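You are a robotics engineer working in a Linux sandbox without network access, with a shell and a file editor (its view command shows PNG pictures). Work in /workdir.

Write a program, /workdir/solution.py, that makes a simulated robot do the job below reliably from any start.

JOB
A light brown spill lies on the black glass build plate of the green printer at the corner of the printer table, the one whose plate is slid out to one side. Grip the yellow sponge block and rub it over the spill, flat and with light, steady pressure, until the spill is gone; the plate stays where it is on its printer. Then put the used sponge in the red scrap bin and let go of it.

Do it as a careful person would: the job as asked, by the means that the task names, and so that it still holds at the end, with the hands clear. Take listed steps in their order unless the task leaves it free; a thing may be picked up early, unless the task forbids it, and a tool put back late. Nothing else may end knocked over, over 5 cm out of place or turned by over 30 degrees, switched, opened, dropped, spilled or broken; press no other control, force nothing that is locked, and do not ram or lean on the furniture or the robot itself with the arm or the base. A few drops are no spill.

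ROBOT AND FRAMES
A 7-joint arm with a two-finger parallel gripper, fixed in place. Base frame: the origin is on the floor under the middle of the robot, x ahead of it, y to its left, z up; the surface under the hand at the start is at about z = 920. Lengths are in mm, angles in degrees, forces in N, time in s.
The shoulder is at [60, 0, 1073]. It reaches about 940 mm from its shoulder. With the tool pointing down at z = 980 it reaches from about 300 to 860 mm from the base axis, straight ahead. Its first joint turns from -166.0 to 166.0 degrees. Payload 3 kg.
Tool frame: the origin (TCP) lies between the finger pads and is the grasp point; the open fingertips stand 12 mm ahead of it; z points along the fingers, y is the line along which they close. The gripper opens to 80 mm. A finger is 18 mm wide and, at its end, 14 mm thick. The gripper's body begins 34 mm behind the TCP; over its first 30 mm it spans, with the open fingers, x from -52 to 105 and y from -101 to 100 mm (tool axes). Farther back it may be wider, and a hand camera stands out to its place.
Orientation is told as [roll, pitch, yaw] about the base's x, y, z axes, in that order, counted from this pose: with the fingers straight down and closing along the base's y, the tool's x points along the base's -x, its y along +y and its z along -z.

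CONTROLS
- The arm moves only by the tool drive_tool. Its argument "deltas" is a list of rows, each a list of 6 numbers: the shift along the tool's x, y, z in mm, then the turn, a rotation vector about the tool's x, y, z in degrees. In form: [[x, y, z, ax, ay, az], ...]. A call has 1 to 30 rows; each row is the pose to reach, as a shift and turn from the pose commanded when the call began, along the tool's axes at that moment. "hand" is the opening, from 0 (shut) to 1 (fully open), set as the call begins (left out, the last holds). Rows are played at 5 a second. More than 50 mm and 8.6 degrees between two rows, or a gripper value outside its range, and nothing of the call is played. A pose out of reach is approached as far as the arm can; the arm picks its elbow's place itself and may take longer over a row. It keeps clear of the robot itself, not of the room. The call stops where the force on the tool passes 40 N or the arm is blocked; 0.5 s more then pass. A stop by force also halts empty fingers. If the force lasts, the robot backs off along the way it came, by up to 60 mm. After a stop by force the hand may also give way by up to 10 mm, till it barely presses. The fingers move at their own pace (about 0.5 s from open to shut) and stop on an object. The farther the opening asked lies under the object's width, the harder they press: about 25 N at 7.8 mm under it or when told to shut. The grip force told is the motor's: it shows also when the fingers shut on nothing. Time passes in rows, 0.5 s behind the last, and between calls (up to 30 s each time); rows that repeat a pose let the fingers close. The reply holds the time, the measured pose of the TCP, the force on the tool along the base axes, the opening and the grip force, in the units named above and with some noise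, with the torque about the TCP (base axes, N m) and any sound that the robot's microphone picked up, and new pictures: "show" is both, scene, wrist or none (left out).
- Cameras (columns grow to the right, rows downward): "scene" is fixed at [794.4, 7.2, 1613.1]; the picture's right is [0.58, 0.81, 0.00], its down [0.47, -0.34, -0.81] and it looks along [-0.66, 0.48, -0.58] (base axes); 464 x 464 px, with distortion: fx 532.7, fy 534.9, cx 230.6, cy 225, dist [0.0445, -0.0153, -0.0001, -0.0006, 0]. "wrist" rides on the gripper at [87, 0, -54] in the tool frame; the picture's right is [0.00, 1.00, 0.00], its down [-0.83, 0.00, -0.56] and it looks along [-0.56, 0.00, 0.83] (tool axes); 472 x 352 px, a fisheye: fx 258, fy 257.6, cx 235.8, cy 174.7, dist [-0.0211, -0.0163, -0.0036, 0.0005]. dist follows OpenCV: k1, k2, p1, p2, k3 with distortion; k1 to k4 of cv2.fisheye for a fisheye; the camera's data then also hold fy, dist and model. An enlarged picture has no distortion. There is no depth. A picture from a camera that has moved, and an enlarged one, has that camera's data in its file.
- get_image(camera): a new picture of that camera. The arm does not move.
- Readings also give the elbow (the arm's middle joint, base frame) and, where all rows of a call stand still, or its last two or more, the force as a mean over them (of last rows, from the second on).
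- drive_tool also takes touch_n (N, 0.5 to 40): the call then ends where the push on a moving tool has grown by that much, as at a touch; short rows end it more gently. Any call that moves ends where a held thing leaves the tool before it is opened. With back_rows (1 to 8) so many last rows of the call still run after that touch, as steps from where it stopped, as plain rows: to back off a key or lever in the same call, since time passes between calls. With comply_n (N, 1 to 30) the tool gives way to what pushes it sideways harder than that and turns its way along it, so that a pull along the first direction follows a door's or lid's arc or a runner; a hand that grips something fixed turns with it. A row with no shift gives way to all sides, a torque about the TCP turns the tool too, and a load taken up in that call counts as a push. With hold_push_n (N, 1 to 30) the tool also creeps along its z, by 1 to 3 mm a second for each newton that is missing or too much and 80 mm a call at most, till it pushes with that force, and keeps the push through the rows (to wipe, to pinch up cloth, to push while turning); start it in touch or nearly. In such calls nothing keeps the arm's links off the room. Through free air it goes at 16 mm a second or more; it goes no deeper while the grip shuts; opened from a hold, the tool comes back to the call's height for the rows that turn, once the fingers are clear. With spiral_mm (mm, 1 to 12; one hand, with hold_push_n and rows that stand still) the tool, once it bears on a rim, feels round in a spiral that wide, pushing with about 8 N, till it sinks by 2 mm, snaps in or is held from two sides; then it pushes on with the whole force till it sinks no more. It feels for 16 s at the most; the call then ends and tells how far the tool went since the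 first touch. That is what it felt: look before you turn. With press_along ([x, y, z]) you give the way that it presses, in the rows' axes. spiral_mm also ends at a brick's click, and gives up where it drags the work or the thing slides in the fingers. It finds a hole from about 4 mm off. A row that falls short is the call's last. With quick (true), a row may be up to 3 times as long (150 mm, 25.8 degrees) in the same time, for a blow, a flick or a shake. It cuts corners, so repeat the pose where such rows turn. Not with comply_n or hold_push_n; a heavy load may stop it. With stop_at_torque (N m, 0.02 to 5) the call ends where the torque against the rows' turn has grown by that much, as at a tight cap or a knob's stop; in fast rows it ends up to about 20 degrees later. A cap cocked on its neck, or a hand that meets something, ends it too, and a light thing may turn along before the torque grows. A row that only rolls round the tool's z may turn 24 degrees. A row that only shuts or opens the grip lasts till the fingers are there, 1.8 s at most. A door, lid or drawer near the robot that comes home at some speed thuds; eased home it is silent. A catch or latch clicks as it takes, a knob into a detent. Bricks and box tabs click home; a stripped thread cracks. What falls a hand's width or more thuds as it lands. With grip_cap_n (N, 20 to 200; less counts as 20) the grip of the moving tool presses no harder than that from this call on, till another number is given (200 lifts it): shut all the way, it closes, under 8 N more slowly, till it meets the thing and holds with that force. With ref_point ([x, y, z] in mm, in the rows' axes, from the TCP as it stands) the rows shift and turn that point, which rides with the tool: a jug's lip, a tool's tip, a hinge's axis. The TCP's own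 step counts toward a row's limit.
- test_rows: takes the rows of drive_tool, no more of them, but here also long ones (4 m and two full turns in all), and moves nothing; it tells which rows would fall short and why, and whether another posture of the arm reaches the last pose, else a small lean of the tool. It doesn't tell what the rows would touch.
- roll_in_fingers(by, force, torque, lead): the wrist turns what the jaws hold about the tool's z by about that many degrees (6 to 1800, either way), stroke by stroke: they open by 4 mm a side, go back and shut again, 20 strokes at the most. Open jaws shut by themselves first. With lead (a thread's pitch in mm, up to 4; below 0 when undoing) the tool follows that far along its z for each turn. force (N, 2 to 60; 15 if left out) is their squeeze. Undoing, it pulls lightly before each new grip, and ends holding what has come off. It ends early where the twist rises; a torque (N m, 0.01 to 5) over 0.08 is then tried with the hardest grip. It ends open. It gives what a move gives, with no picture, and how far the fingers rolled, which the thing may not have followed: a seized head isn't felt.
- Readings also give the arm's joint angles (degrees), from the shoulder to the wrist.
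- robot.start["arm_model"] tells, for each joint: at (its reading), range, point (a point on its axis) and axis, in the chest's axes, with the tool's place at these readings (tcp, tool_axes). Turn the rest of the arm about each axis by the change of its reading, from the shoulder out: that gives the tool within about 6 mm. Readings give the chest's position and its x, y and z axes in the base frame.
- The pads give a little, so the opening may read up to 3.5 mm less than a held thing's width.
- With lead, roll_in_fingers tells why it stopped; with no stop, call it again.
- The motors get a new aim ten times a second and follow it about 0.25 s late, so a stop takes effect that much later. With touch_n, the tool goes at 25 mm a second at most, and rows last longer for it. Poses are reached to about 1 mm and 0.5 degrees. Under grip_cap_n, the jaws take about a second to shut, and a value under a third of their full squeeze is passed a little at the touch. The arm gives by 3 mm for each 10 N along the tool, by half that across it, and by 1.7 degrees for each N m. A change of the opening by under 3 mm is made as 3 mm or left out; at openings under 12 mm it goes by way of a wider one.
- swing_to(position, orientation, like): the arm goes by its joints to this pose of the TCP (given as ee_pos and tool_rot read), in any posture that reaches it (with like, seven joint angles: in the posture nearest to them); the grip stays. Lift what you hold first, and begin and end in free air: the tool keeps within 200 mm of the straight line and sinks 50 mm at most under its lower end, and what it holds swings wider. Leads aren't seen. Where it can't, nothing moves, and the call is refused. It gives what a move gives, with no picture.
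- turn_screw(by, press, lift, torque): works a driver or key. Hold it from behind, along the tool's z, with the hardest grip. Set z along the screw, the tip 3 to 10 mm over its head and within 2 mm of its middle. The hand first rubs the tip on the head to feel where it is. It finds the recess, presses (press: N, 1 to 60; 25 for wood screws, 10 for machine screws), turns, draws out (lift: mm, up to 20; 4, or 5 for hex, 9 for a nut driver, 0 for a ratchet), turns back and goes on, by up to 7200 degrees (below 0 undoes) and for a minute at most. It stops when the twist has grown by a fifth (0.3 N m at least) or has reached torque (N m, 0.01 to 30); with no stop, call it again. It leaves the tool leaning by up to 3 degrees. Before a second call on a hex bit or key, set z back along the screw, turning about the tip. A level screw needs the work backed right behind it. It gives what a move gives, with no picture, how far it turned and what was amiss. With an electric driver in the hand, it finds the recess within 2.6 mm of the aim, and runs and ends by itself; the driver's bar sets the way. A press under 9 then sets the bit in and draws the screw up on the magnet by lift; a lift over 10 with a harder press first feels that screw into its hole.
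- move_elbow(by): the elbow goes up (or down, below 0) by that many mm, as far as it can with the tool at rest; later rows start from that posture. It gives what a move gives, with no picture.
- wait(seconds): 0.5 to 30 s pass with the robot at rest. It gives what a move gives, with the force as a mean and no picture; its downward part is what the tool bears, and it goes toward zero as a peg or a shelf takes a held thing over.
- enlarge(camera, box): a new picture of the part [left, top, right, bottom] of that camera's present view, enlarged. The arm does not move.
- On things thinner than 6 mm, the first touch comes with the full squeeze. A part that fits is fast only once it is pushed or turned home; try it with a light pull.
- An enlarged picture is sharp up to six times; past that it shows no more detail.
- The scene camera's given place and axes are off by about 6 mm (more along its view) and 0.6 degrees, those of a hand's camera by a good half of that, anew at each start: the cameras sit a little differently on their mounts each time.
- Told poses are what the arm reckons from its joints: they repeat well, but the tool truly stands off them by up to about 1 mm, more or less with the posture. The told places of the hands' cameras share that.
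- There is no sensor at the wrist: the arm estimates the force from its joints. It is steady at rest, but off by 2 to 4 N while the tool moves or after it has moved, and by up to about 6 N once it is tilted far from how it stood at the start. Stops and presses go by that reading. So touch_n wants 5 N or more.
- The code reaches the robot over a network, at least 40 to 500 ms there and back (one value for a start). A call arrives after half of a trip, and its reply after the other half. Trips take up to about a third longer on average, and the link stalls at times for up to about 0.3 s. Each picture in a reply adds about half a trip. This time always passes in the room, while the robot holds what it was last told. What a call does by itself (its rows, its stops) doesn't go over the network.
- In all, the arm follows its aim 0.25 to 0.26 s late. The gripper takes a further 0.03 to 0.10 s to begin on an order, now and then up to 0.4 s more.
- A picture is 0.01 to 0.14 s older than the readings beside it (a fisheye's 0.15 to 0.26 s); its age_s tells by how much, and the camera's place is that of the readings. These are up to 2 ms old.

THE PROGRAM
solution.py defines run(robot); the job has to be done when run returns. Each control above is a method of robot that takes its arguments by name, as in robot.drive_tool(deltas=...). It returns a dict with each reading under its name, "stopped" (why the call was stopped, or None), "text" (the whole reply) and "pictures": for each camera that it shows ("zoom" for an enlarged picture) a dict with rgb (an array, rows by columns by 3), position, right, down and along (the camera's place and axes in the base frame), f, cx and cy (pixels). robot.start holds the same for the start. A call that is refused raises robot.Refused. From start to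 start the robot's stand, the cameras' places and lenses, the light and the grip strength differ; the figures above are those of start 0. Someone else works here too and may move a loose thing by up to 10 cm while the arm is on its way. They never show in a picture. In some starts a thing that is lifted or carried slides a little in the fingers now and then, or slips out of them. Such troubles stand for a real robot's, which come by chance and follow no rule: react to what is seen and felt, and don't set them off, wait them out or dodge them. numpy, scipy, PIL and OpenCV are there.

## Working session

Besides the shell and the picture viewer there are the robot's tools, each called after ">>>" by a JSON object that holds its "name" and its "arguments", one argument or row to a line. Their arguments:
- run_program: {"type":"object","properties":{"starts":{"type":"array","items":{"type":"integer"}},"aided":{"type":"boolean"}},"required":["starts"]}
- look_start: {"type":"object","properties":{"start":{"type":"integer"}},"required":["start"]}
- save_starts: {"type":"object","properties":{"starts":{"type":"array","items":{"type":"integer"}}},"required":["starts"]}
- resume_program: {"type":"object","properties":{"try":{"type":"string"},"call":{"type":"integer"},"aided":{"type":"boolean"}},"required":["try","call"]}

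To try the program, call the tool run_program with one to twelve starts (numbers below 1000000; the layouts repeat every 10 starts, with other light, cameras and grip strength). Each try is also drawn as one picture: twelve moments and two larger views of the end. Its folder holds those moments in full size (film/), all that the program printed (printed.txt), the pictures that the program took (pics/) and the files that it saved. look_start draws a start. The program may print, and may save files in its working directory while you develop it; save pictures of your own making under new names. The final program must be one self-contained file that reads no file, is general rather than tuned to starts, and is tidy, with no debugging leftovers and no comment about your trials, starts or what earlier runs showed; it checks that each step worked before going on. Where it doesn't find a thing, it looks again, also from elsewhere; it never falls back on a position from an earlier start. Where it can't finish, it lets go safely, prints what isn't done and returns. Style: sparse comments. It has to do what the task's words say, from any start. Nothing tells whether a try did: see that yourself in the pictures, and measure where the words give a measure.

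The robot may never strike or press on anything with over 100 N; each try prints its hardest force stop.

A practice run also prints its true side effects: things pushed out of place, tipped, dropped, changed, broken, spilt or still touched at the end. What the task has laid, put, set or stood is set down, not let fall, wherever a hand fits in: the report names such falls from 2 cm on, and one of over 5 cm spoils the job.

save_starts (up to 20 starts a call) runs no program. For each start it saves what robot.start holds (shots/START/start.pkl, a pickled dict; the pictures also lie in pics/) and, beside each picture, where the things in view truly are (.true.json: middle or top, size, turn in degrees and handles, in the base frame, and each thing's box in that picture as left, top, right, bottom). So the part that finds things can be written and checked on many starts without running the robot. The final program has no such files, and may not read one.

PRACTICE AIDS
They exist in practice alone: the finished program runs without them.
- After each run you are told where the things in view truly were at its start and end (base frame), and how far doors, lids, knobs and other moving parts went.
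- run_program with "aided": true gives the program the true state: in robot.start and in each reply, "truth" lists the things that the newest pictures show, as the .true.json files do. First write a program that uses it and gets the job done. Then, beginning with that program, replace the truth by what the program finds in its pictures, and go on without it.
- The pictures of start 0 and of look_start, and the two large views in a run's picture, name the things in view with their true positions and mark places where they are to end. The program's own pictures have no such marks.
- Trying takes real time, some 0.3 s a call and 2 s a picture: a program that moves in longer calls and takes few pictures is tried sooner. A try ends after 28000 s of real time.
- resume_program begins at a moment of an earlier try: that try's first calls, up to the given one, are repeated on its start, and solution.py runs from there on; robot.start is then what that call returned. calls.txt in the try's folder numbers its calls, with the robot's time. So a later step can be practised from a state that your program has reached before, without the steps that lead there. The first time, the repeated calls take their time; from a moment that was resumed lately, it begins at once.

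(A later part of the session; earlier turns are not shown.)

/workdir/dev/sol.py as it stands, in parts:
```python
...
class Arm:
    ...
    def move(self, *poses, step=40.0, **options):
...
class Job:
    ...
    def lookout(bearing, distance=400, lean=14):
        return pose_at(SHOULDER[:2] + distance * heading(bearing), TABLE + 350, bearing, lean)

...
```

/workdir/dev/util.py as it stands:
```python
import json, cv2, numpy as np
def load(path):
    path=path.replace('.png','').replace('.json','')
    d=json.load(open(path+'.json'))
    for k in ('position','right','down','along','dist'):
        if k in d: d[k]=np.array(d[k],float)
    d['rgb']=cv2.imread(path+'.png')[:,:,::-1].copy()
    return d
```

```bash
cd /workdir; python3 - <<'E'
import pickle
s=pickle.load(open('shots/46/start.pkl','rb'))
print(s['text'][:700]); print([k for k in s]); 
m=s['arm_model']; print(type(m), {k:(v if k!='joints' else [(j['at'],j['range']) for j in v]) for k,v in m.items()} if isinstance(m,dict) else m)
E
cat dev/fk.py; ls shots | wc -l; python3 - <<'E'
import pickle,glob
for f in sorted(glob.glob('/workdir/shots/*/start.pkl'),key=lambda f:int(f.split('/')[-2])):
    s=pickle.load(open(f,'rb')); print(f.split('/')[-2],[round(v) for v in s['ee_pos']],round(s['tool_rot'][2]),[round(v) for v in s['joint angles']] if 'joint angles' in s else '',end=' | ')
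E
```

```text
time: 0.0
ee_pos: [-141.9, 385.4, 1276.0]
tool_rot: [0.0, -0.1, 0.0]
ft_force: [0.0, 0.0, 0.0]
torque: [0.0, 0.0, 0.0]
gripper_width: 79.9
grip_force: 0.0
joint angles: [39.2, -44.2, 49.7, 108.2, 32.8, 101.8, 87.0]
elbow: [-121.2, -65.9, 1337.0]
chest position: [-0.0, -0.1, 1073.0]
chest axes: [[1.0, 0.0, 0.0], [0.0, 1.0, 0.0], [0.0, 0.0, 1.0]]
['stopped', 'text', 'time', 'ee_pos', 'tool_rot', 'ft_force', 'torque', 'gripper_width', 'grip_force', 'joint angles', 'elbow', 'chest position', 'chest axes', 'pictures', 'arm_model']
<class 'dict'> {'at': [39.23, -44.17, 49.73, 108.17, 32.84, 101.76, 86.98], 'range': [[-164.0, 164.0], [-99.0, 99.0], [-164.0, 164.0], [6.0, 174.0], [-164.0, 164.0], [-33.0, 179.0], [-209.0, 119.0]], 'point': [[60.0, 0.0, 0.0], [60.0, 0.0, 0.0], [-110.6, -139.3, 226.7], [-120.7, -66.3, 263.8], [-146.6, 297.3, 410.1], [-146.6, 297.3, 410.1], [-141.9, 385.2, 303.1]], 'axis': [[0.0, 0.0, 1.0], [-0.6324, 0.7746, 0.0], [-0.5398, -0.4407, 0.7172], [-0.8327, 0.1547, -0.5317], [0.0511, 0.9776, 0.2043], [-0.9986, 0.0524, -0.0009], [0.0009, 0.0005, -1.0]], 'slides': [False, False, False, False, False, False, False], 'tcp': [-141.8, 385.3, 203.1], 'tool_axes': [[-1.0, -0.0004, -0.0009], [-0.0004, 1.0, 0.0005], [0.0009, 0.0005, -1.0]]}
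import pickle, sys, numpy as np
sys.path.insert(0,'dev')
from sol import *
from util import load
np.set_printoptions(precision=2,suppress=True,linewidth=200)
M=pickle.load(open('shots/0/start.pkl','rb'))['arm_model']
def fk(q):
    P=np.array(M['point']+[M['tcp']]); A=np.array(M['axis'])
    for i in range(7):
        R=Rotation.from_rotvec(A[i]*(q[i]-M['at'][i]),degrees=True).as_matrix()
        P[i+1:]=(P[i+1:]-P[i])@R.T+P[i]; A[i+1:]=A[i+1:]@R.T
    return P+[0,0,1073],A
if __name__=='__main__':
    P,A=fk([78.6, 45.6, 14.1, 81.8, -3.7, 24.2, -14.0]); print(P,A[5])
    pose=np.array([57.7,817.1,941.8,102.9,30.4]); print(wrist_points(pose))
    z=load('runs/015_start39/pics/032_scene')
    for k in (0,85,110,130,150): print(k,P[4]+k*A[5],project(z,P[4]+k*A[5])*1.7)
    import glob
    for d in ('014_start39','014_start33','014_start29','014_start36'):
        Pc=[load(f) for f in sorted(glob.glob(f'runs/{d}/pics/*wrist.png'))]
        i=[k for k,p in enumerate(Pc) if abs(p['position'][1]-690)<30 and p['position'][2]>1160][0]
        c=Clutter(Pc[i-1:i+1]); print(d,c.gaps(np.array([P[4]+k*A[5] for k in (0,85,130)])), c.gaps(wrist_points(pose)))
    im=np.dstack([(c.to_tall==0),(c.to_any==0),(c.to_covered==0)]).astype(np.uint8)*255
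    for p in [P[4],P[4]+130*A[5],[-54,630]]: cv2.circle(im,(int((p[1]+1150)/5),int((p[0]+1150)/5)),1,(0,255,0),-1)
    cv2.imwrite('/tmp/m.png',cv2.resize(im[160:330,290:460],None,fx=5,fy=5,interpolation=0))
21
0 [83, 392, 1193] 0 [67, -32, 15, 130, 8, 80, 79] | 1 [280, 258, 1215] 0 [45, -40, 3, 134, 2, 86, 47] | 2 [412, 216, 1240] 0 [27, -26, 3, 120, 1, 86, 30] | 3 [341, 168, 1257] 0 [23, -40, 5, 128, 3, 92, 27] | 4 [28, 470, 1191] 0 [41, -24, 44, 118, 17, 80, 80] | 5 [91, 530, 1216] 0 [73, -6, 12, 104, 1, 82, 86] | 6 [435, 298, 1183] 0 [36, -15, 2, 118, 0, 76, 38] | 7 [387, 274, 1256] 0 [36, -23, 3, 115, 1, 88, 39] | 8 [-73, 396, 1257] 0 [84, -26, 19, 116, 8, 89, 100] | 9 [-138, 465, 1242] 0 [84, -11, 26, 104, 5, 86, 109] | 10 [-46, 454, 1211] 0 [74, -19, 24, 116, 8, 81, 96] | 11 [228, 511, 1192] 0 [71, -4, 0, 106, 0, 78, 72] | 12 [-4, 445, 1269] 0 [47, -26, 39, 109, 16, 92, 83] | 13 [274, 393, 1273] 0 [59, -19, 2, 109, 1, 90, 61] | 14 [72, 450, 1265] 0 [63, -20, 20, 110, 7, 89, 82] | 15 [373, 266, 1237] 0 [36, -26, 3, 121, 2, 85, 39] | 16 [396, 394, 1214] 0 [48, -8, 1, 107, 0, 81, 49] | 17 [273, 400, 1266] 0 [59, -18, 2, 110, 1, 89, 61] | 18 [-93, 517, 1214] 0 [22, -20, 73, 102, 20, 85, 92] | 19 [194, 471, 1181] 0 [73, -13, 1, 117, 0, 76, 74] | 46 [-142, 385, 1276] 0 [39, -44, 50, 108, 33, 102, 87] | 
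```

```bash
cd /workdir; cat dev/sol.py > solution.py; cat >> solution.py <<'E'

def run(robot):
    arm = Arm(robot); orig = robot.drive_tool
    class R:
        def drive_tool(self, **k):
            r = orig(**k); print(r["stopped"], r["text"][:700]); return r
    arm.robot = R()
    arm.move(Job.lookout(90))
    for b in (90, 55, 20, 105, 0, 90):
        p = Job.lookout(b)
        try:
            r = robot.swing_to(position=p[:3].tolist(), orientation=[0, -p[4], p[3]], like=[b, -25, 0, 115, 0, 85, 0])
            print(b, r["time"], r["ee_pos"], r["tool_rot"], r["joint angles"], r["stopped"])
        except robot.Refused as e:
            print(b, "refused", e)
E
```

```text
(no output)
```

>>> {"name": "run_program", "arguments": {
  "starts": [46]
}}

```text
start 46: the program ran to its end; ended at 7 s after 7 calls; force stops 0; side effects: none; picture: runs/024_start46/film.png
truly, at the start (base frame, mm): sponge middle [60.0, 890.0, 934.0]; scrap bin top [100.0, 460.0, 924.0], turned 0.0 degrees; curved visor middle [-133.0, 628.0, 1010.0], turned -4.0 degrees; curved visor middle [-308.0, 648.0, 1010.0], turned 3.0 degrees; scrap bin middle [100.0, 460.0, 955.0], turned 0.0 degrees; filament tangle middle [101.0, 455.0, 931.0], turned 47.0 degrees; headband middle [-130.0, 669.0, 926.0], turned -4.0 degrees
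truly, at the end (base frame, mm): sponge middle [60.0, 890.0, 934.0]; scrap bin top [100.0, 460.0, 924.0], turned 0.0 degrees; curved visor middle [-133.0, 628.0, 1010.0], turned -4.0 degrees; scrap bin middle [100.0, 460.0, 955.0], turned 0.0 degrees; filament tangle middle [101.0, 455.0, 931.0], turned 47.0 degrees; headband middle [-130.0, 669.0, 926.0], turned -4.0 degrees; curved visor middle [-308.0, 648.0, 1010.0], turned 3.0 degrees
None time: 3.6
ee_pos: [-39.7, 392.5, 1273.1]
tool_rot: [0.0, -7.1, 45.7]
ft_force: [0.3, 0.9, 0.2]
torque: [-0.05, 0.25, 0.02]
gripper_width: 79.9
grip_force: 0.1
joint angles: [-14.8, -89.8, 33.3, 110.5, 62.6, 134.3, -4.2]
elbow: [-233.9, 124.0, 1143.1]
out of reach, approached as far as the arm can: row 7 (row 7: the arm would meet the robot's body; short by 7.0 mm and 3.0 degrees)
joints allow a turn about the tool's z of: [20.0, 0.0]
chest position: [-0.0, -0.1, 1073.0]
chest axes: [[1.0, 0.0, 0.0], [0.0, 1.0, 0.0], [0.0, 0.0, 1.0]]
90 refused it found no way there; nothing moved
55 refused it found no way there; nothing moved
20 refused it found no way there; nothing moved
105 refused it found no way there; nothing moved
0 refused it found no way there; nothing moved
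90 refused it found no way there; nothing moved
```

>>> {"name": "save_starts", "arguments": {
  "starts": [100,101,102,103,104,105,106,107,108,109,110,111,112,113,114,115,116,117,118,119]
}}

```text
shots/100: start.pkl, pics/000_scene.true.json, pics/000_wrist.true.json
shots/101: start.pkl, pics/000_scene.true.json, pics/000_wrist.true.json
shots/102: start.pkl, pics/000_scene.true.json, pics/000_wrist.true.json
shots/103: start.pkl, pics/000_scene.true.json, pics/000_wrist.true.json
shots/104: start.pkl, pics/000_scene.true.json, pics/000_wrist.true.json
shots/105: start.pkl, pics/000_scene.true.json, pics/000_wrist.true.json
shots/106: start.pkl, pics/000_scene.true.json, pics/000_wrist.true.json
shots/107: start.pkl, pics/000_scene.true.json, pics/000_wrist.true.json
shots/108: start.pkl, pics/000_scene.true.json, pics/000_wrist.true.json
shots/109: start.pkl, pics/000_scene.true.json, pics/000_wrist.true.json
shots/110: start.pkl, pics/000_scene.true.json, pics/000_wrist.true.json
shots/111: start.pkl, pics/000_scene.true.json, pics/000_wrist.true.json
shots/112: start.pkl, pics/000_scene.true.json, pics/000_wrist.true.json
shots/113: start.pkl, pics/000_scene.true.json, pics/000_wrist.true.json
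shots/114: start.pkl, pics/000_scene.true.json, pics/000_wrist.true.json
shots/115: start.pkl, pics/000_scene.true.json, pics/000_wrist.true.json
shots/116: start.pkl, pics/000_scene.true.json, pics/000_wrist.true.json
shots/117: start.pkl, pics/000_scene.true.json, pics/000_wrist.true.json
shots/118: start.pkl, pics/000_scene.true.json, pics/000_wrist.true.json
shots/119: start.pkl, pics/000_scene.true.json, pics/000_wrist.true.json
```

```bash
cd /workdir; python3 - <<'E'
import pickle,glob
for f in sorted(glob.glob('/workdir/shots/*/start.pkl'),key=lambda f:int(f.split('/')[-2])):
    s=pickle.load(open(f,'rb'))
    if s['joint angles'][2]>22 or s['ee_pos'][0]<-40: print(f.split('/')[-2],[round(v) for v in s['ee_pos']],[round(v) for v in s['joint angles']],s['elbow'])
import json,numpy as np
P=np.array([json.load(open(f))['position'] for f in glob.glob('/workdir/runs/*/pics/000_wrist.json')])+[87,0,-54]
print(P.min(0),P.max(0)); print(sorted({tuple(p) for p in P.round().astype(int).tolist() if p[0]<-60}))
E
cat dev/sol.py > solution.py; cat >> solution.py <<'E'

def run(robot):
    for b in (90, 55, 20, 105, 0, 90):
        p = Job.lookout(b)
        try:
            r = robot.swing_to(position=p[:3].tolist(), orientation=[0, -p[4], p[3]], like=[b, -25, 0, 115, 0, 85, 0])
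            print(b, r["time"], r["ee_pos"], r["tool_rot"], r["joint angles"], r["stopped"])
        except robot.Refused as e:
            print(b, "refused", e)
E
```

```text
4 [28, 470, 1191] [41, -24, 44, 118, 17, 80, 80] [-35.0, -6.2, 1386.0]
8 [-73, 396, 1257] [84, -26, 19, 116, 8, 89, 100] [26.0, -67.9, 1391.2]
9 [-138, 465, 1242] [84, -11, 26, 104, 5, 86, 109] [25.1, 16.0, 1397.0]
10 [-46, 454, 1211] [74, -19, 24, 116, 8, 81, 96] [19.0, -22.2, 1396.0]
12 [-4, 445, 1269] [47, -26, 39, 109, 16, 92, 83] [-35.0, -24.0, 1384.9]
18 [-93, 517, 1214] [22, -20, 73, 102, 20, 85, 92] [-50.9, 40.9, 1378.1]
46 [-142, 385, 1276] [39, -44, 50, 108, 33, 102, 87] [-121.2, -65.9, 1337.0]
115 [36, 529, 1170] [69, -6, 22, 111, 2, 75, 91] [44.9, 48.8, 1395.9]
[-140.8  159.5 1167.5] [ 471.6  535.  1274.9]
[(-141, 384, 1275), (-139, 464, 1241), (-96, 404, 1238), (-92, 516, 1213), (-73, 395, 1257), (-66, 422, 1194)]
```

>>> {"name": "run_program", "arguments": {
  "starts": [46,18]
}}

```text
start 46: the program ran to its end; ended at 3 s after 6 calls; force stops 0; side effects: none; picture: runs/026_start46/film.png
truly, at the start (base frame, mm): sponge middle [60.0, 890.0, 934.0]; scrap bin top [100.0, 460.0, 924.0], turned 0.0 degrees; curved visor middle [-133.0, 628.0, 1010.0], turned -4.0 degrees; curved visor middle [-308.0, 648.0, 1010.0], turned 3.0 degrees; scrap bin middle [100.0, 460.0, 955.0], turned 0.0 degrees; filament tangle middle [101.0, 455.0, 931.0], turned 47.0 degrees; headband middle [-130.0, 669.0, 926.0], turned -4.0 degrees
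truly, at the end (base frame, mm): sponge middle [60.0, 890.0, 934.0]; scrap bin top [100.0, 460.0, 924.0], turned 0.0 degrees; curved visor middle [-133.0, 628.0, 1010.0], turned -4.0 degrees; curved visor middle [-308.0, 648.0, 1010.0], turned 3.0 degrees; scrap bin middle [100.0, 460.0, 955.0], turned 0.0 degrees; filament tangle middle [101.0, 455.0, 931.0], turned 47.0 degrees; headband middle [-130.0, 669.0, 926.0], turned -4.0 degrees
90 refused it found no way there; nothing moved
55 refused it found no way there; nothing moved
20 refused it found no way there; nothing moved
105 refused it found no way there; nothing moved
0 refused it found no way there; nothing moved
90 refused it found no way there; nothing moved

start 18: the program ran to its end; ended at 18 s after 6 calls; force stops 0; side effects: none; picture: runs/026_start18/film.png
truly, at the start (base frame, mm): sponge middle [110.0, 840.0, 934.0]; scrap bin top [150.0, 410.0, 924.0], turned 0.0 degrees; curved visor middle [-83.0, 578.0, 1010.0], turned -4.0 degrees; curved visor middle [-258.0, 598.0, 1010.0], turned 3.0 degrees; headband middle [-80.0, 619.0, 926.0], turned -4.0 degrees; scrap bin middle [150.0, 410.0, 955.0], turned 0.0 degrees; bed glue dauber middle [-20.0, 800.0, 972.0], turned 0.0 degrees; filament tangle middle [151.0, 405.0, 931.0], turned 47.0 degrees; microfibre cloth middle [142.0, 653.0, 921.0], its own corners [[49.0, 543.0, 921.0], [246.0, 558.0, 921.0], [232.0, 756.0, 921.0], [35.0, 741.0, 921.0]], 100% lying open; glue dish middle [-20.0, 800.0, 926.0], turned 0.0 degrees; ear saver strip middle [-180.0, 810.0, 921.0], turned 3.0 degrees; test cube middle [-310.0, 780.0, 930.0], turned 12.0 degrees
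truly, at the end (base frame, mm): sponge middle [110.0, 840.0, 934.0]; scrap bin top [150.0, 410.0, 924.0], turned 0.0 degrees; scrap bin middle [150.0, 410.0, 955.0], turned 0.0 degrees; curved visor middle [-83.0, 578.0, 1010.0], turned -4.0 degrees; filament tangle middle [151.0, 405.0, 931.0], turned 47.0 degrees; headband middle [-80.0, 619.0, 926.0], turned -4.0 degrees; microfibre cloth middle [142.0, 653.0, 921.0], its own corners [[49.0, 543.0, 921.0], [246.0, 558.0, 921.0], [232.0, 756.0, 921.0], [35.0, 741.0, 921.0]], 100% lying open
truly, parts that move: printer one feed wheel turns from 0 (shut) to 360 (open) degrees: -0 at the start, -0 to -0 on the way, -0 at the end; printer one idler lever turns from 0 (shut) to 50 (open) degrees: -0 at the start, -0 to -0 on the way, -0 at the end; printer one arm slides from 0 (shut) to 62 (open) mm: -0 at the start, -0 to -0 on the way, -0 at the end; printer one bed slides from 0 (shut) to 75 (open) mm: 75 at the start, 75 to 75 on the way, 75 at the end
90 3.0 [59.8, 399.5, 1270.7] [0.0, -14.3, 90.1] [87.2, -36.7, 2.0, 127.9, 1.5, 74.5, -1.4] None
55 4.9 [289.4, 327.5, 1270.1] [0.2, -14.1, 54.8] [45.1, -36.8, 6.8, 127.8, 5.4, 74.9, -4.5] None
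20 6.7 [435.8, 136.2, 1270.1] [0.1, -14.1, 20.2] [13.8, -36.7, 4.2, 127.9, 3.4, 74.6, -3.2] None
105 10.0 [-43.8, 386.1, 1269.8] [-0.1, -13.8, 104.8] [101.7, -36.4, 2.4, 127.7, 1.7, 74.9, -1.3] None
0 13.9 [460.1, -0.1, 1270.3] [-0.2, -14.0, 0.0] [-11.4, -36.9, 8.0, 127.7, 5.9, 74.9, -5.2] None
90 17.5 [60.1, 400.2, 1269.5] [-0.3, -14.0, 90.1] [87.0, -36.5, 2.2, 127.9, 1.3, 74.6, -1.3] None
```

```bash
cd /workdir/dev; ls; cat build.sh; wc -l p1.py p2.py p3.py; cat p3.py
```

```text
build.sh
c1.py
c2.py
c3.py
c4.py
c5.py
c6.py
c7.py
e1.py
e2.py
e3.py
e4.py
e5.py
e6.py
e7.py
e8.py
ecommon.py
fk.py
inject.py
lib.py
log.py
mont.py
p1.bak
p1.py
p12.py
p2.bak
p2.py
p3.bak
p3.py
r1.py
show.sh
sol.py
sol_old.py
sum.sh
sum2.sh
t1.py
t10.py
t11.py
t12.py
t13.py
t14.py
t15.py
t16.py
t17.py
t2.py
t3.py
t4.py
t5.py
t6.py
t7.py
t8.py
t9.py
truth.py
util.py
#!/bin/bash
cd /workdir; cat dev/p1.py dev/p2.py dev/p3.py > dev/sol.py
if [ "$1" = final ]; then cp dev/sol.py solution.py; else cat dev/sol.py dev/log.py > solution.py; fi
python3 -m pyflakes dev/sol.py 2>/dev/null; python3 -c "import solution"; wc -l solution.py
  265 p1.py
  243 p2.py
  354 p3.py
  862 total


def spiral(low, high):
    """A path that widens from the middle of a range to its limits, so that the liquid is soaked up, not pushed off."""
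    turns = 3 + int((high - low).max() / 14)
    angle = np.linspace(0, 2 * np.pi * turns, 16 * turns + 1)
    width = np.minimum(angle / angle[-1] * 1.25, 1)
    unit = np.column_stack([np.sqrt(width) * np.sin(angle), width * np.cos(angle)])
    return (low + high) / 2 + (high - low) / 2 * unit


# Moving

class Arm:
    def __init__(self, robot):
        self.robot = robot
        self.edge = None  # of the held sponge in the wrist picture, as it was gripped
        self.camera_shift = np.zeros(3)
        self.read(robot.start)

    def read(self, reply):
        roll, pitch, yaw = reply["tool_rot"]
        self.pose = pose_at(reply["ee_pos"][:2], reply["ee_pos"][2], yaw, -pitch)
        self.axes = tool_axes(yaw, -pitch, roll)
        self.lift_force = reply["ft_force"][2]

    def picture(self, camera):
        return shifted(self.robot.get_image(camera=camera)["pictures"][camera], self.camera_shift)

    def drive(self, rows, **options):
        deltas = [[*((row[:3] - self.pose[:3]) @ self.axes),
                   *Rotation.from_matrix(self.axes.T @ tool_axes(*row[3:])).as_rotvec(degrees=True)] for row in rows]
        reply = self.robot.drive_tool(deltas=np.array(deltas).tolist(), **options)
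        self.read(reply)
        return reply["stopped"]

    def move(self, *poses, step=40.0, **options):
        rows = [self.pose]
        for pose in poses:
            change = pose - rows[-1]
            count = max(np.linalg.norm(change[:3]) / step, np.linalg.norm(change[3:]) / 7.5, 1)
            rows += list(np.linspace(rows[-1], pose, int(np.ceil(count)) + 1)[1:])
        for first in range(1, len(rows), 30):
            stopped = self.drive(rows[first:first + 30], **options)
            if stopped and self.edge is not None and held_edge(self.picture("wrist")) is None:
                raise Slipped("the sponge slipped out of the fingers")
            if stopped and np.linalg.norm(self.pose[:3] - rows[first:first + 30][-1][:3]) > 3:
                raise Stopped(f"a move ended early ({stopped})")

    def look(self, *poses, **options):
        self.move(*poses, **options)
        return self.picture("wrist")

    def fingers(self, opening):
        for _ in range(2):
            if not self.drive([self.pose] * 3, hand=opening / 80):
                return

    def check_hold(self, pic, shift=np.inf):
        edge = held_edge(pic)
        if edge is None or abs(edge - self.edge) > shift:
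            raise Slipped("the sponge does not stay in place in the fingers")
        return edge

    def rise(self, z, **options):
        """Straight up at first, then also back, since the arm reaches less far higher up."""
        by = z - self.pose[2]
        if by > 0:
            self.move(raised(self.pose, min(by, 35), 3), step=12, **options)
        if by > 35:
            self.move(raised(self.pose, by - 35, 0.45 * (by - 35) * (radius(self.pose) > 520)), step=30, **options)

    def release(self):
        self.edge = None
        self.fingers(OPEN + 4)


# The job

class Job:
    LOOK_HEIGHT = TABLE + 230
    CARRY_HEIGHT = TABLE + 150

    def __init__(self, robot):
        self.arm = Arm(robot)
        self.wiped = self.binned = False
        self.plate = self.bin = self.sponge_xy = self.landmarks = self.overview = self.clutter = None

    def work(self):
        pics = self.calibrate()
        self.plate = self.survey_plate(pics)
        self.bin = self.find("scrap bin", bin_in, pics)
        self.sponge_xy = self.find("sponge", self.sponge_in, pics).xy
        self.landmarks = np.array([self.plate.xy, self.bin.xy, self.sponge_xy])
        self.overview = self.arm.look(self.lookout(azimuth(self.landmarks.mean(axis=0)), 560, 5))
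        for _ in range(6):
            try:
                self.take_sponge()
                if not self.wiped:
                    self.wipe()
                self.discard()
            except (Slipped, Stopped) as trouble:
                print(f"{trouble}; taking the sponge again")
                self.recover()
            if self.binned:
                return
        raise Trouble("the sponge could not be brought to the bin")

    # Looking

    @staticmethod
    def lookout(bearing, distance=400, lean=14):
        return pose_at(SHOULDER[:2] + distance * heading(bearing), TABLE + 350, bearing, lean)

    def find(self, name, see, pics):
        """Looks in the given pictures, then adds new ones from one direction after another."""
        bearings = [90, 55, 20, 105, 0]
        while (thing := see(pics)) is None:
            if not bearings:
                raise Unseen(f"the {name} is nowhere to be seen")
            self.arm.rise(self.LOOK_HEIGHT)
            now, bearing = azimuth(self.arm.pose), bearings.pop(0)
            way = np.linspace(now, bearing, int(abs(bearing - now) // 40) + 2)[1:]
            pics += [self.arm.look(*map(self.lookout, way)), self.arm.picture("scene")]
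        return thing

    def calibrate(self):
        """Corrects the hand camera's place and returns the pictures taken on the way."""
        arm = self.arm
        arm.fingers(80)
        tips = arm.pose[:3] + PAD_TIPS @ arm.axes.T
        pics = [arm.picture("wrist"), arm.picture("scene")]
        try:
            arm.camera_shift = self.find("pair of finger pads", lambda pics: see_camera_shift(pics, tips), pics)
        except Unseen as trouble:
            print(f"{trouble}; taking the hand camera's place as told")
        return [shifted(pic, arm.camera_shift) for pic in pics]

    def survey_plate(self, first_pics):
        middle, _ = self.find("spill", spill_in, first_pics)
        for height, sideways in ((160, 45), (190, 70), (175, 30)):
            yaw = azimuth(middle)
            self.arm.move(self.lookout(yaw, radius(middle) - 170))
            places = middle[:2] + turned([[-105, sideways], [-105, -sideways]], yaw)
            pics = [self.arm.look(pose_at(place, middle[2] + height, yaw, 15)) for place in places]
            if (spill := spill_in(pics, 8)) and (plate := Plate(pics, *spill)).outlined:
                return plate
        raise Trouble("the spill cannot be made out from close by")

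    def sponge_in(self, pics):
        boxes = [see_sponge(pic) for pic in pics]
        on_plate = [see_sponge(pic, self.plate.z) for pic in pics]
        return best_box(boxes + [box for box in on_plate if box and self.plate.holds(box.xy)], 0)

    def view_of(self, xy):
        """The steepest view of a place that the arm reaches without going in under the printer."""
        if self.plate.holds(xy):
            return self.plate.hover()
        yaw = azimuth(xy)
        views = [pose_at(xy - back * heading(yaw), self.LOOK_HEIGHT, yaw, back / 10) for back in range(0, 240, 40)]
        usable = (view for view in views if reachable(view) and radius(view) > 330 and self.plate.is_clear(view))
        return next(usable, views[-1])

    def locate_sponge(self):
        for _ in range(3):
            view = self.view_of(self.sponge_xy)
            self.arm.rise(view[2])
            pic = self.arm.look(view)
            sponge = self.sponge_in([pic])
            if sponge and np.linalg.norm(sponge.xy - self.sponge_xy) < 60:
                self.sponge_xy, self.clutter = sponge.xy, Clutter([self.overview, pic], [self.plate.box, self.bin])
                return sponge
            self.sponge_xy = (sponge or self.find("sponge", self.sponge_in, [self.arm.picture("scene")])).xy
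        raise Trouble("the sponge cannot be made out from close by")

    # Handling the sponge

    def take_sponge(self):
        turned_from, deeper, stops = None, 0, 0
        for _ in range(10):
            sponge = self.locate_sponge()
            missed = turned_from is not None and abs(wrap(sponge.yaw - turned_from, 180)) < 6
            turned_from, deeper = None, (deeper + 6) * missed
            if sponge.floor > TABLE:
                plan = self.plate.plan_grip(sponge)
            else:
                plan = best_plan([plan_grip(sponge, self.clutter), plan_turn(sponge, self.clutter, deeper)])
            if plan.kind is None:
                raise Trouble("the sponge lies where the hand cannot get at it")
            try:
                poses = self.reach_for(sponge, plan)
                if poses and plan.kind == "turn":
                    self.arm.move(*poses, step=5, touch_n=15)
                    turned_from = sponge.yaw
                elif poses and self.grip():
                    if plan.kind == "wipe":
                        return
                    self.park()
            except Stopped as stop:
                if self.arm.edge is not None:
                    raise
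                if (stops := stops + 1) > 2:
                    raise Trouble("something is in the hand's way to the sponge") from stop
                print(f"{stop}; looking again")
        raise Trouble("the sponge could not be gripped")

    def reach_for(self, sponge, plan):
        """Brings the fingers down to the plan's first pose and returns its poses, unless the sponge has been moved."""
        first = plan.poses[0]
        way = [raised(first, 210, 110)] if sponge.floor == TABLE else []
        pic = self.arm.look(*way, raised(first, 70, 22), hand=0 if plan.kind == "turn" else OPEN / 80)
        now = see_sponge(pic, sponge.floor)
        if now is None or np.linalg.norm(now.xy - sponge.xy) > 15 or abs(wrap(now.yaw - sponge.yaw, 180)) > 10:
            return None
        # A slanting view is surer across than along.
        across = heading(first[3] + 90)
        poses = [pose + [*(across * (across @ (now.xy - sponge.xy))), 0, 0, 0] for pose in plan.poses]
        self.arm.move(raised(poses[0], 38, 4), poses[0], step=8, touch_n=10)
        return poses

    def grip(self):
        arm = self.arm
        if held_edge(arm.picture("wrist")) is None:
            return False
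        arm.fingers(SHUT)
        arm.edge = held_edge(arm.picture("wrist"))
        if arm.edge is None:
            arm.release()
            return False
        arm.rise(max(self.CARRY_HEIGHT, arm.pose[2] + 70))
        arm.edge = arm.check_hold(arm.picture("wrist"))
        return True

    def park(self):
        arm, pose = self.arm, self.clutter.parking(self.landmarks, self.arm.pose)
        arm.rise(self.CARRY_HEIGHT)
        arm.check_hold(arm.look(raised(pose, self.CARRY_HEIGHT - pose[2]), raised(pose, 30), step=30))
        self.lower(pose)
        arm.release()
        self.sponge_xy = pose[:2]

    def lower(self, pose):
        """Goes down to a pose, or until the sponge is borne before that."""
        try:
            self.arm.move(pose, step=4, touch_n=7)
        except Stopped:
            if self.arm.pose[2] > pose[2] + 22:
                raise

    def recover(self):
        """Sets down a sponge that is still held, or else notes where it was lost."""
        arm = self.arm
        if arm.edge is not None and held_edge(arm.picture("wrist")) is not None:
            try:
                return self.park()
            except Slipped:
                pass
        self.sponge_xy = arm.pose[:2]
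        arm.release()
        self.binned = self.wiped and self.lies_in_bin()

    # Wiping

    def feel_plate(self, place):
        """Lowers the sponge on the glass until its edge shows it squashed, and returns the height for rubbing."""
        arm, touch, readings = self.arm, self.plate.z + GRIP_HEIGHT, []
        for z in np.arange(touch + 12, touch - 14, -1.8):
            edge = arm.check_hold(arm.look(self.plate.pose(place, z), step=4, touch_n=10))
            readings.append((arm.pose[2], edge, arm.lift_force))
            heights, edges, forces = np.transpose(readings)
            squash = (edges - np.median(edges[:3])) / EDGE_GAIN
            if len(readings) > 3 and squash[-1] > SQUASH - 1.2:
                return np.mean((heights + squash)[-2:][squash[-2:] > 1]) - SQUASH
            if forces[-1] - np.median(forces[:3]) > 7:
                return heights[-1] + 2
        raise Trouble("the sponge does not meet the plate")

    def wipe(self):
        arm, plate = self.arm, self.plate
        edge = arm.check_hold(arm.look(plate.hover(), step=30), 16)
        dirt, felt_with, z = plate.spill, np.inf, None
        for _ in range(8):
            low, high = plate.rub_range(dirt)
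            middle = (low + high) / 2
            arm.move(plate.pose(middle, plate.z + GRIP_HEIGHT + 20), step=15)
            if abs(edge - felt_with) > 7:
                felt_with, z = edge, self.feel_plate(middle)
            arm.move(*[plate.pose(middle, z)] * 8, step=4, touch_n=10)
            arm.move(*[plate.pose(place, z) for place in [*spiral(low, high), middle]], step=8, touch_n=15)
            arm.move(raised(arm.pose, 20), step=7)
            pics = [arm.look(plate.hover(side), step=20) for side in (25, -25)]
            arm.check_hold(pics[-1])
            residue = np.vstack([plate.residue(pic) for pic in pics])
            if len(residue) == 0:
                self.wiped = True
                return
            edge = arm.check_hold(pics[-1], 24)
            dirt = residue[(np.abs(residue - residue[0]) < [45, 100]).all(axis=1)]

    # Throwing away

    def over_bin(self, ahead, z):
        yaw = azimuth(self.bin.xy)
        return pose_at(self.bin.xy + ahead * heading(yaw), z, yaw, 0)

    def locate_bin(self):
        self.bin = see_bin(self.arm.picture("scene")) or self.bin
        for _ in range(4):
            pic = self.arm.look(self.over_bin(-35, self.CARRY_HEIGHT), step=30)
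            self.arm.check_hold(pic)
            before, self.bin = self.bin, see_bin(pic) or self.find("scrap bin", bin_in, [])
            if np.linalg.norm(self.bin.xy - before.xy) < 35:
                return
        raise Trouble("the views of the scrap bin do not agree")

    def lies_in_bin(self):
        self.arm.rise(self.LOOK_HEIGHT)
        pic = self.arm.look(self.over_bin(30, self.LOOK_HEIGHT))
        self.bin = see_bin(pic) or self.bin
        middles = [np.argwhere(blob).mean(axis=0)[::-1] for blob in blobs(coloured(pic, YELLOW) & open_view(pic), 500)]
        return any(box_distance(on_level(pic, [middle], TABLE + 30)[0], self.bin) < -20 for middle in middles)

    def discard(self):
        """The gripper's body is wider than the bin, so the hand stands upright and sets the sponge's low end down."""
        arm = self.arm
        self.locate_bin()
        pose = self.over_bin(18, TABLE + BIN[2] - PALM + 6)
        arm.move(raised(pose, 85), raised(pose, 40), step=15)
        self.lower(pose)
        arm.release()
        self.sponge_xy = pose[:2]
        self.binned = self.lies_in_bin()

    def give_up(self):
        if self.arm.edge is not None:
            try:
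                self.park()
            except Slipped:
                self.arm.release()
        self.arm.rise(self.LOOK_HEIGHT)


def run(robot):
    job = Job(robot)
    try:
        job.work()
    except (Trouble, robot.Refused) as trouble:
        print(f"Stopped: {trouble}")
        try:
            job.give_up()
        except (Trouble, robot.Refused) as trouble:
            print(f"Could not draw back: {trouble}")
    print("The spill is wiped up." if job.wiped else "Not done: the spill is not wiped up.")
    print("The sponge is in the scrap bin." if job.binned else "Not done: the sponge is not in the scrap bin.")
```

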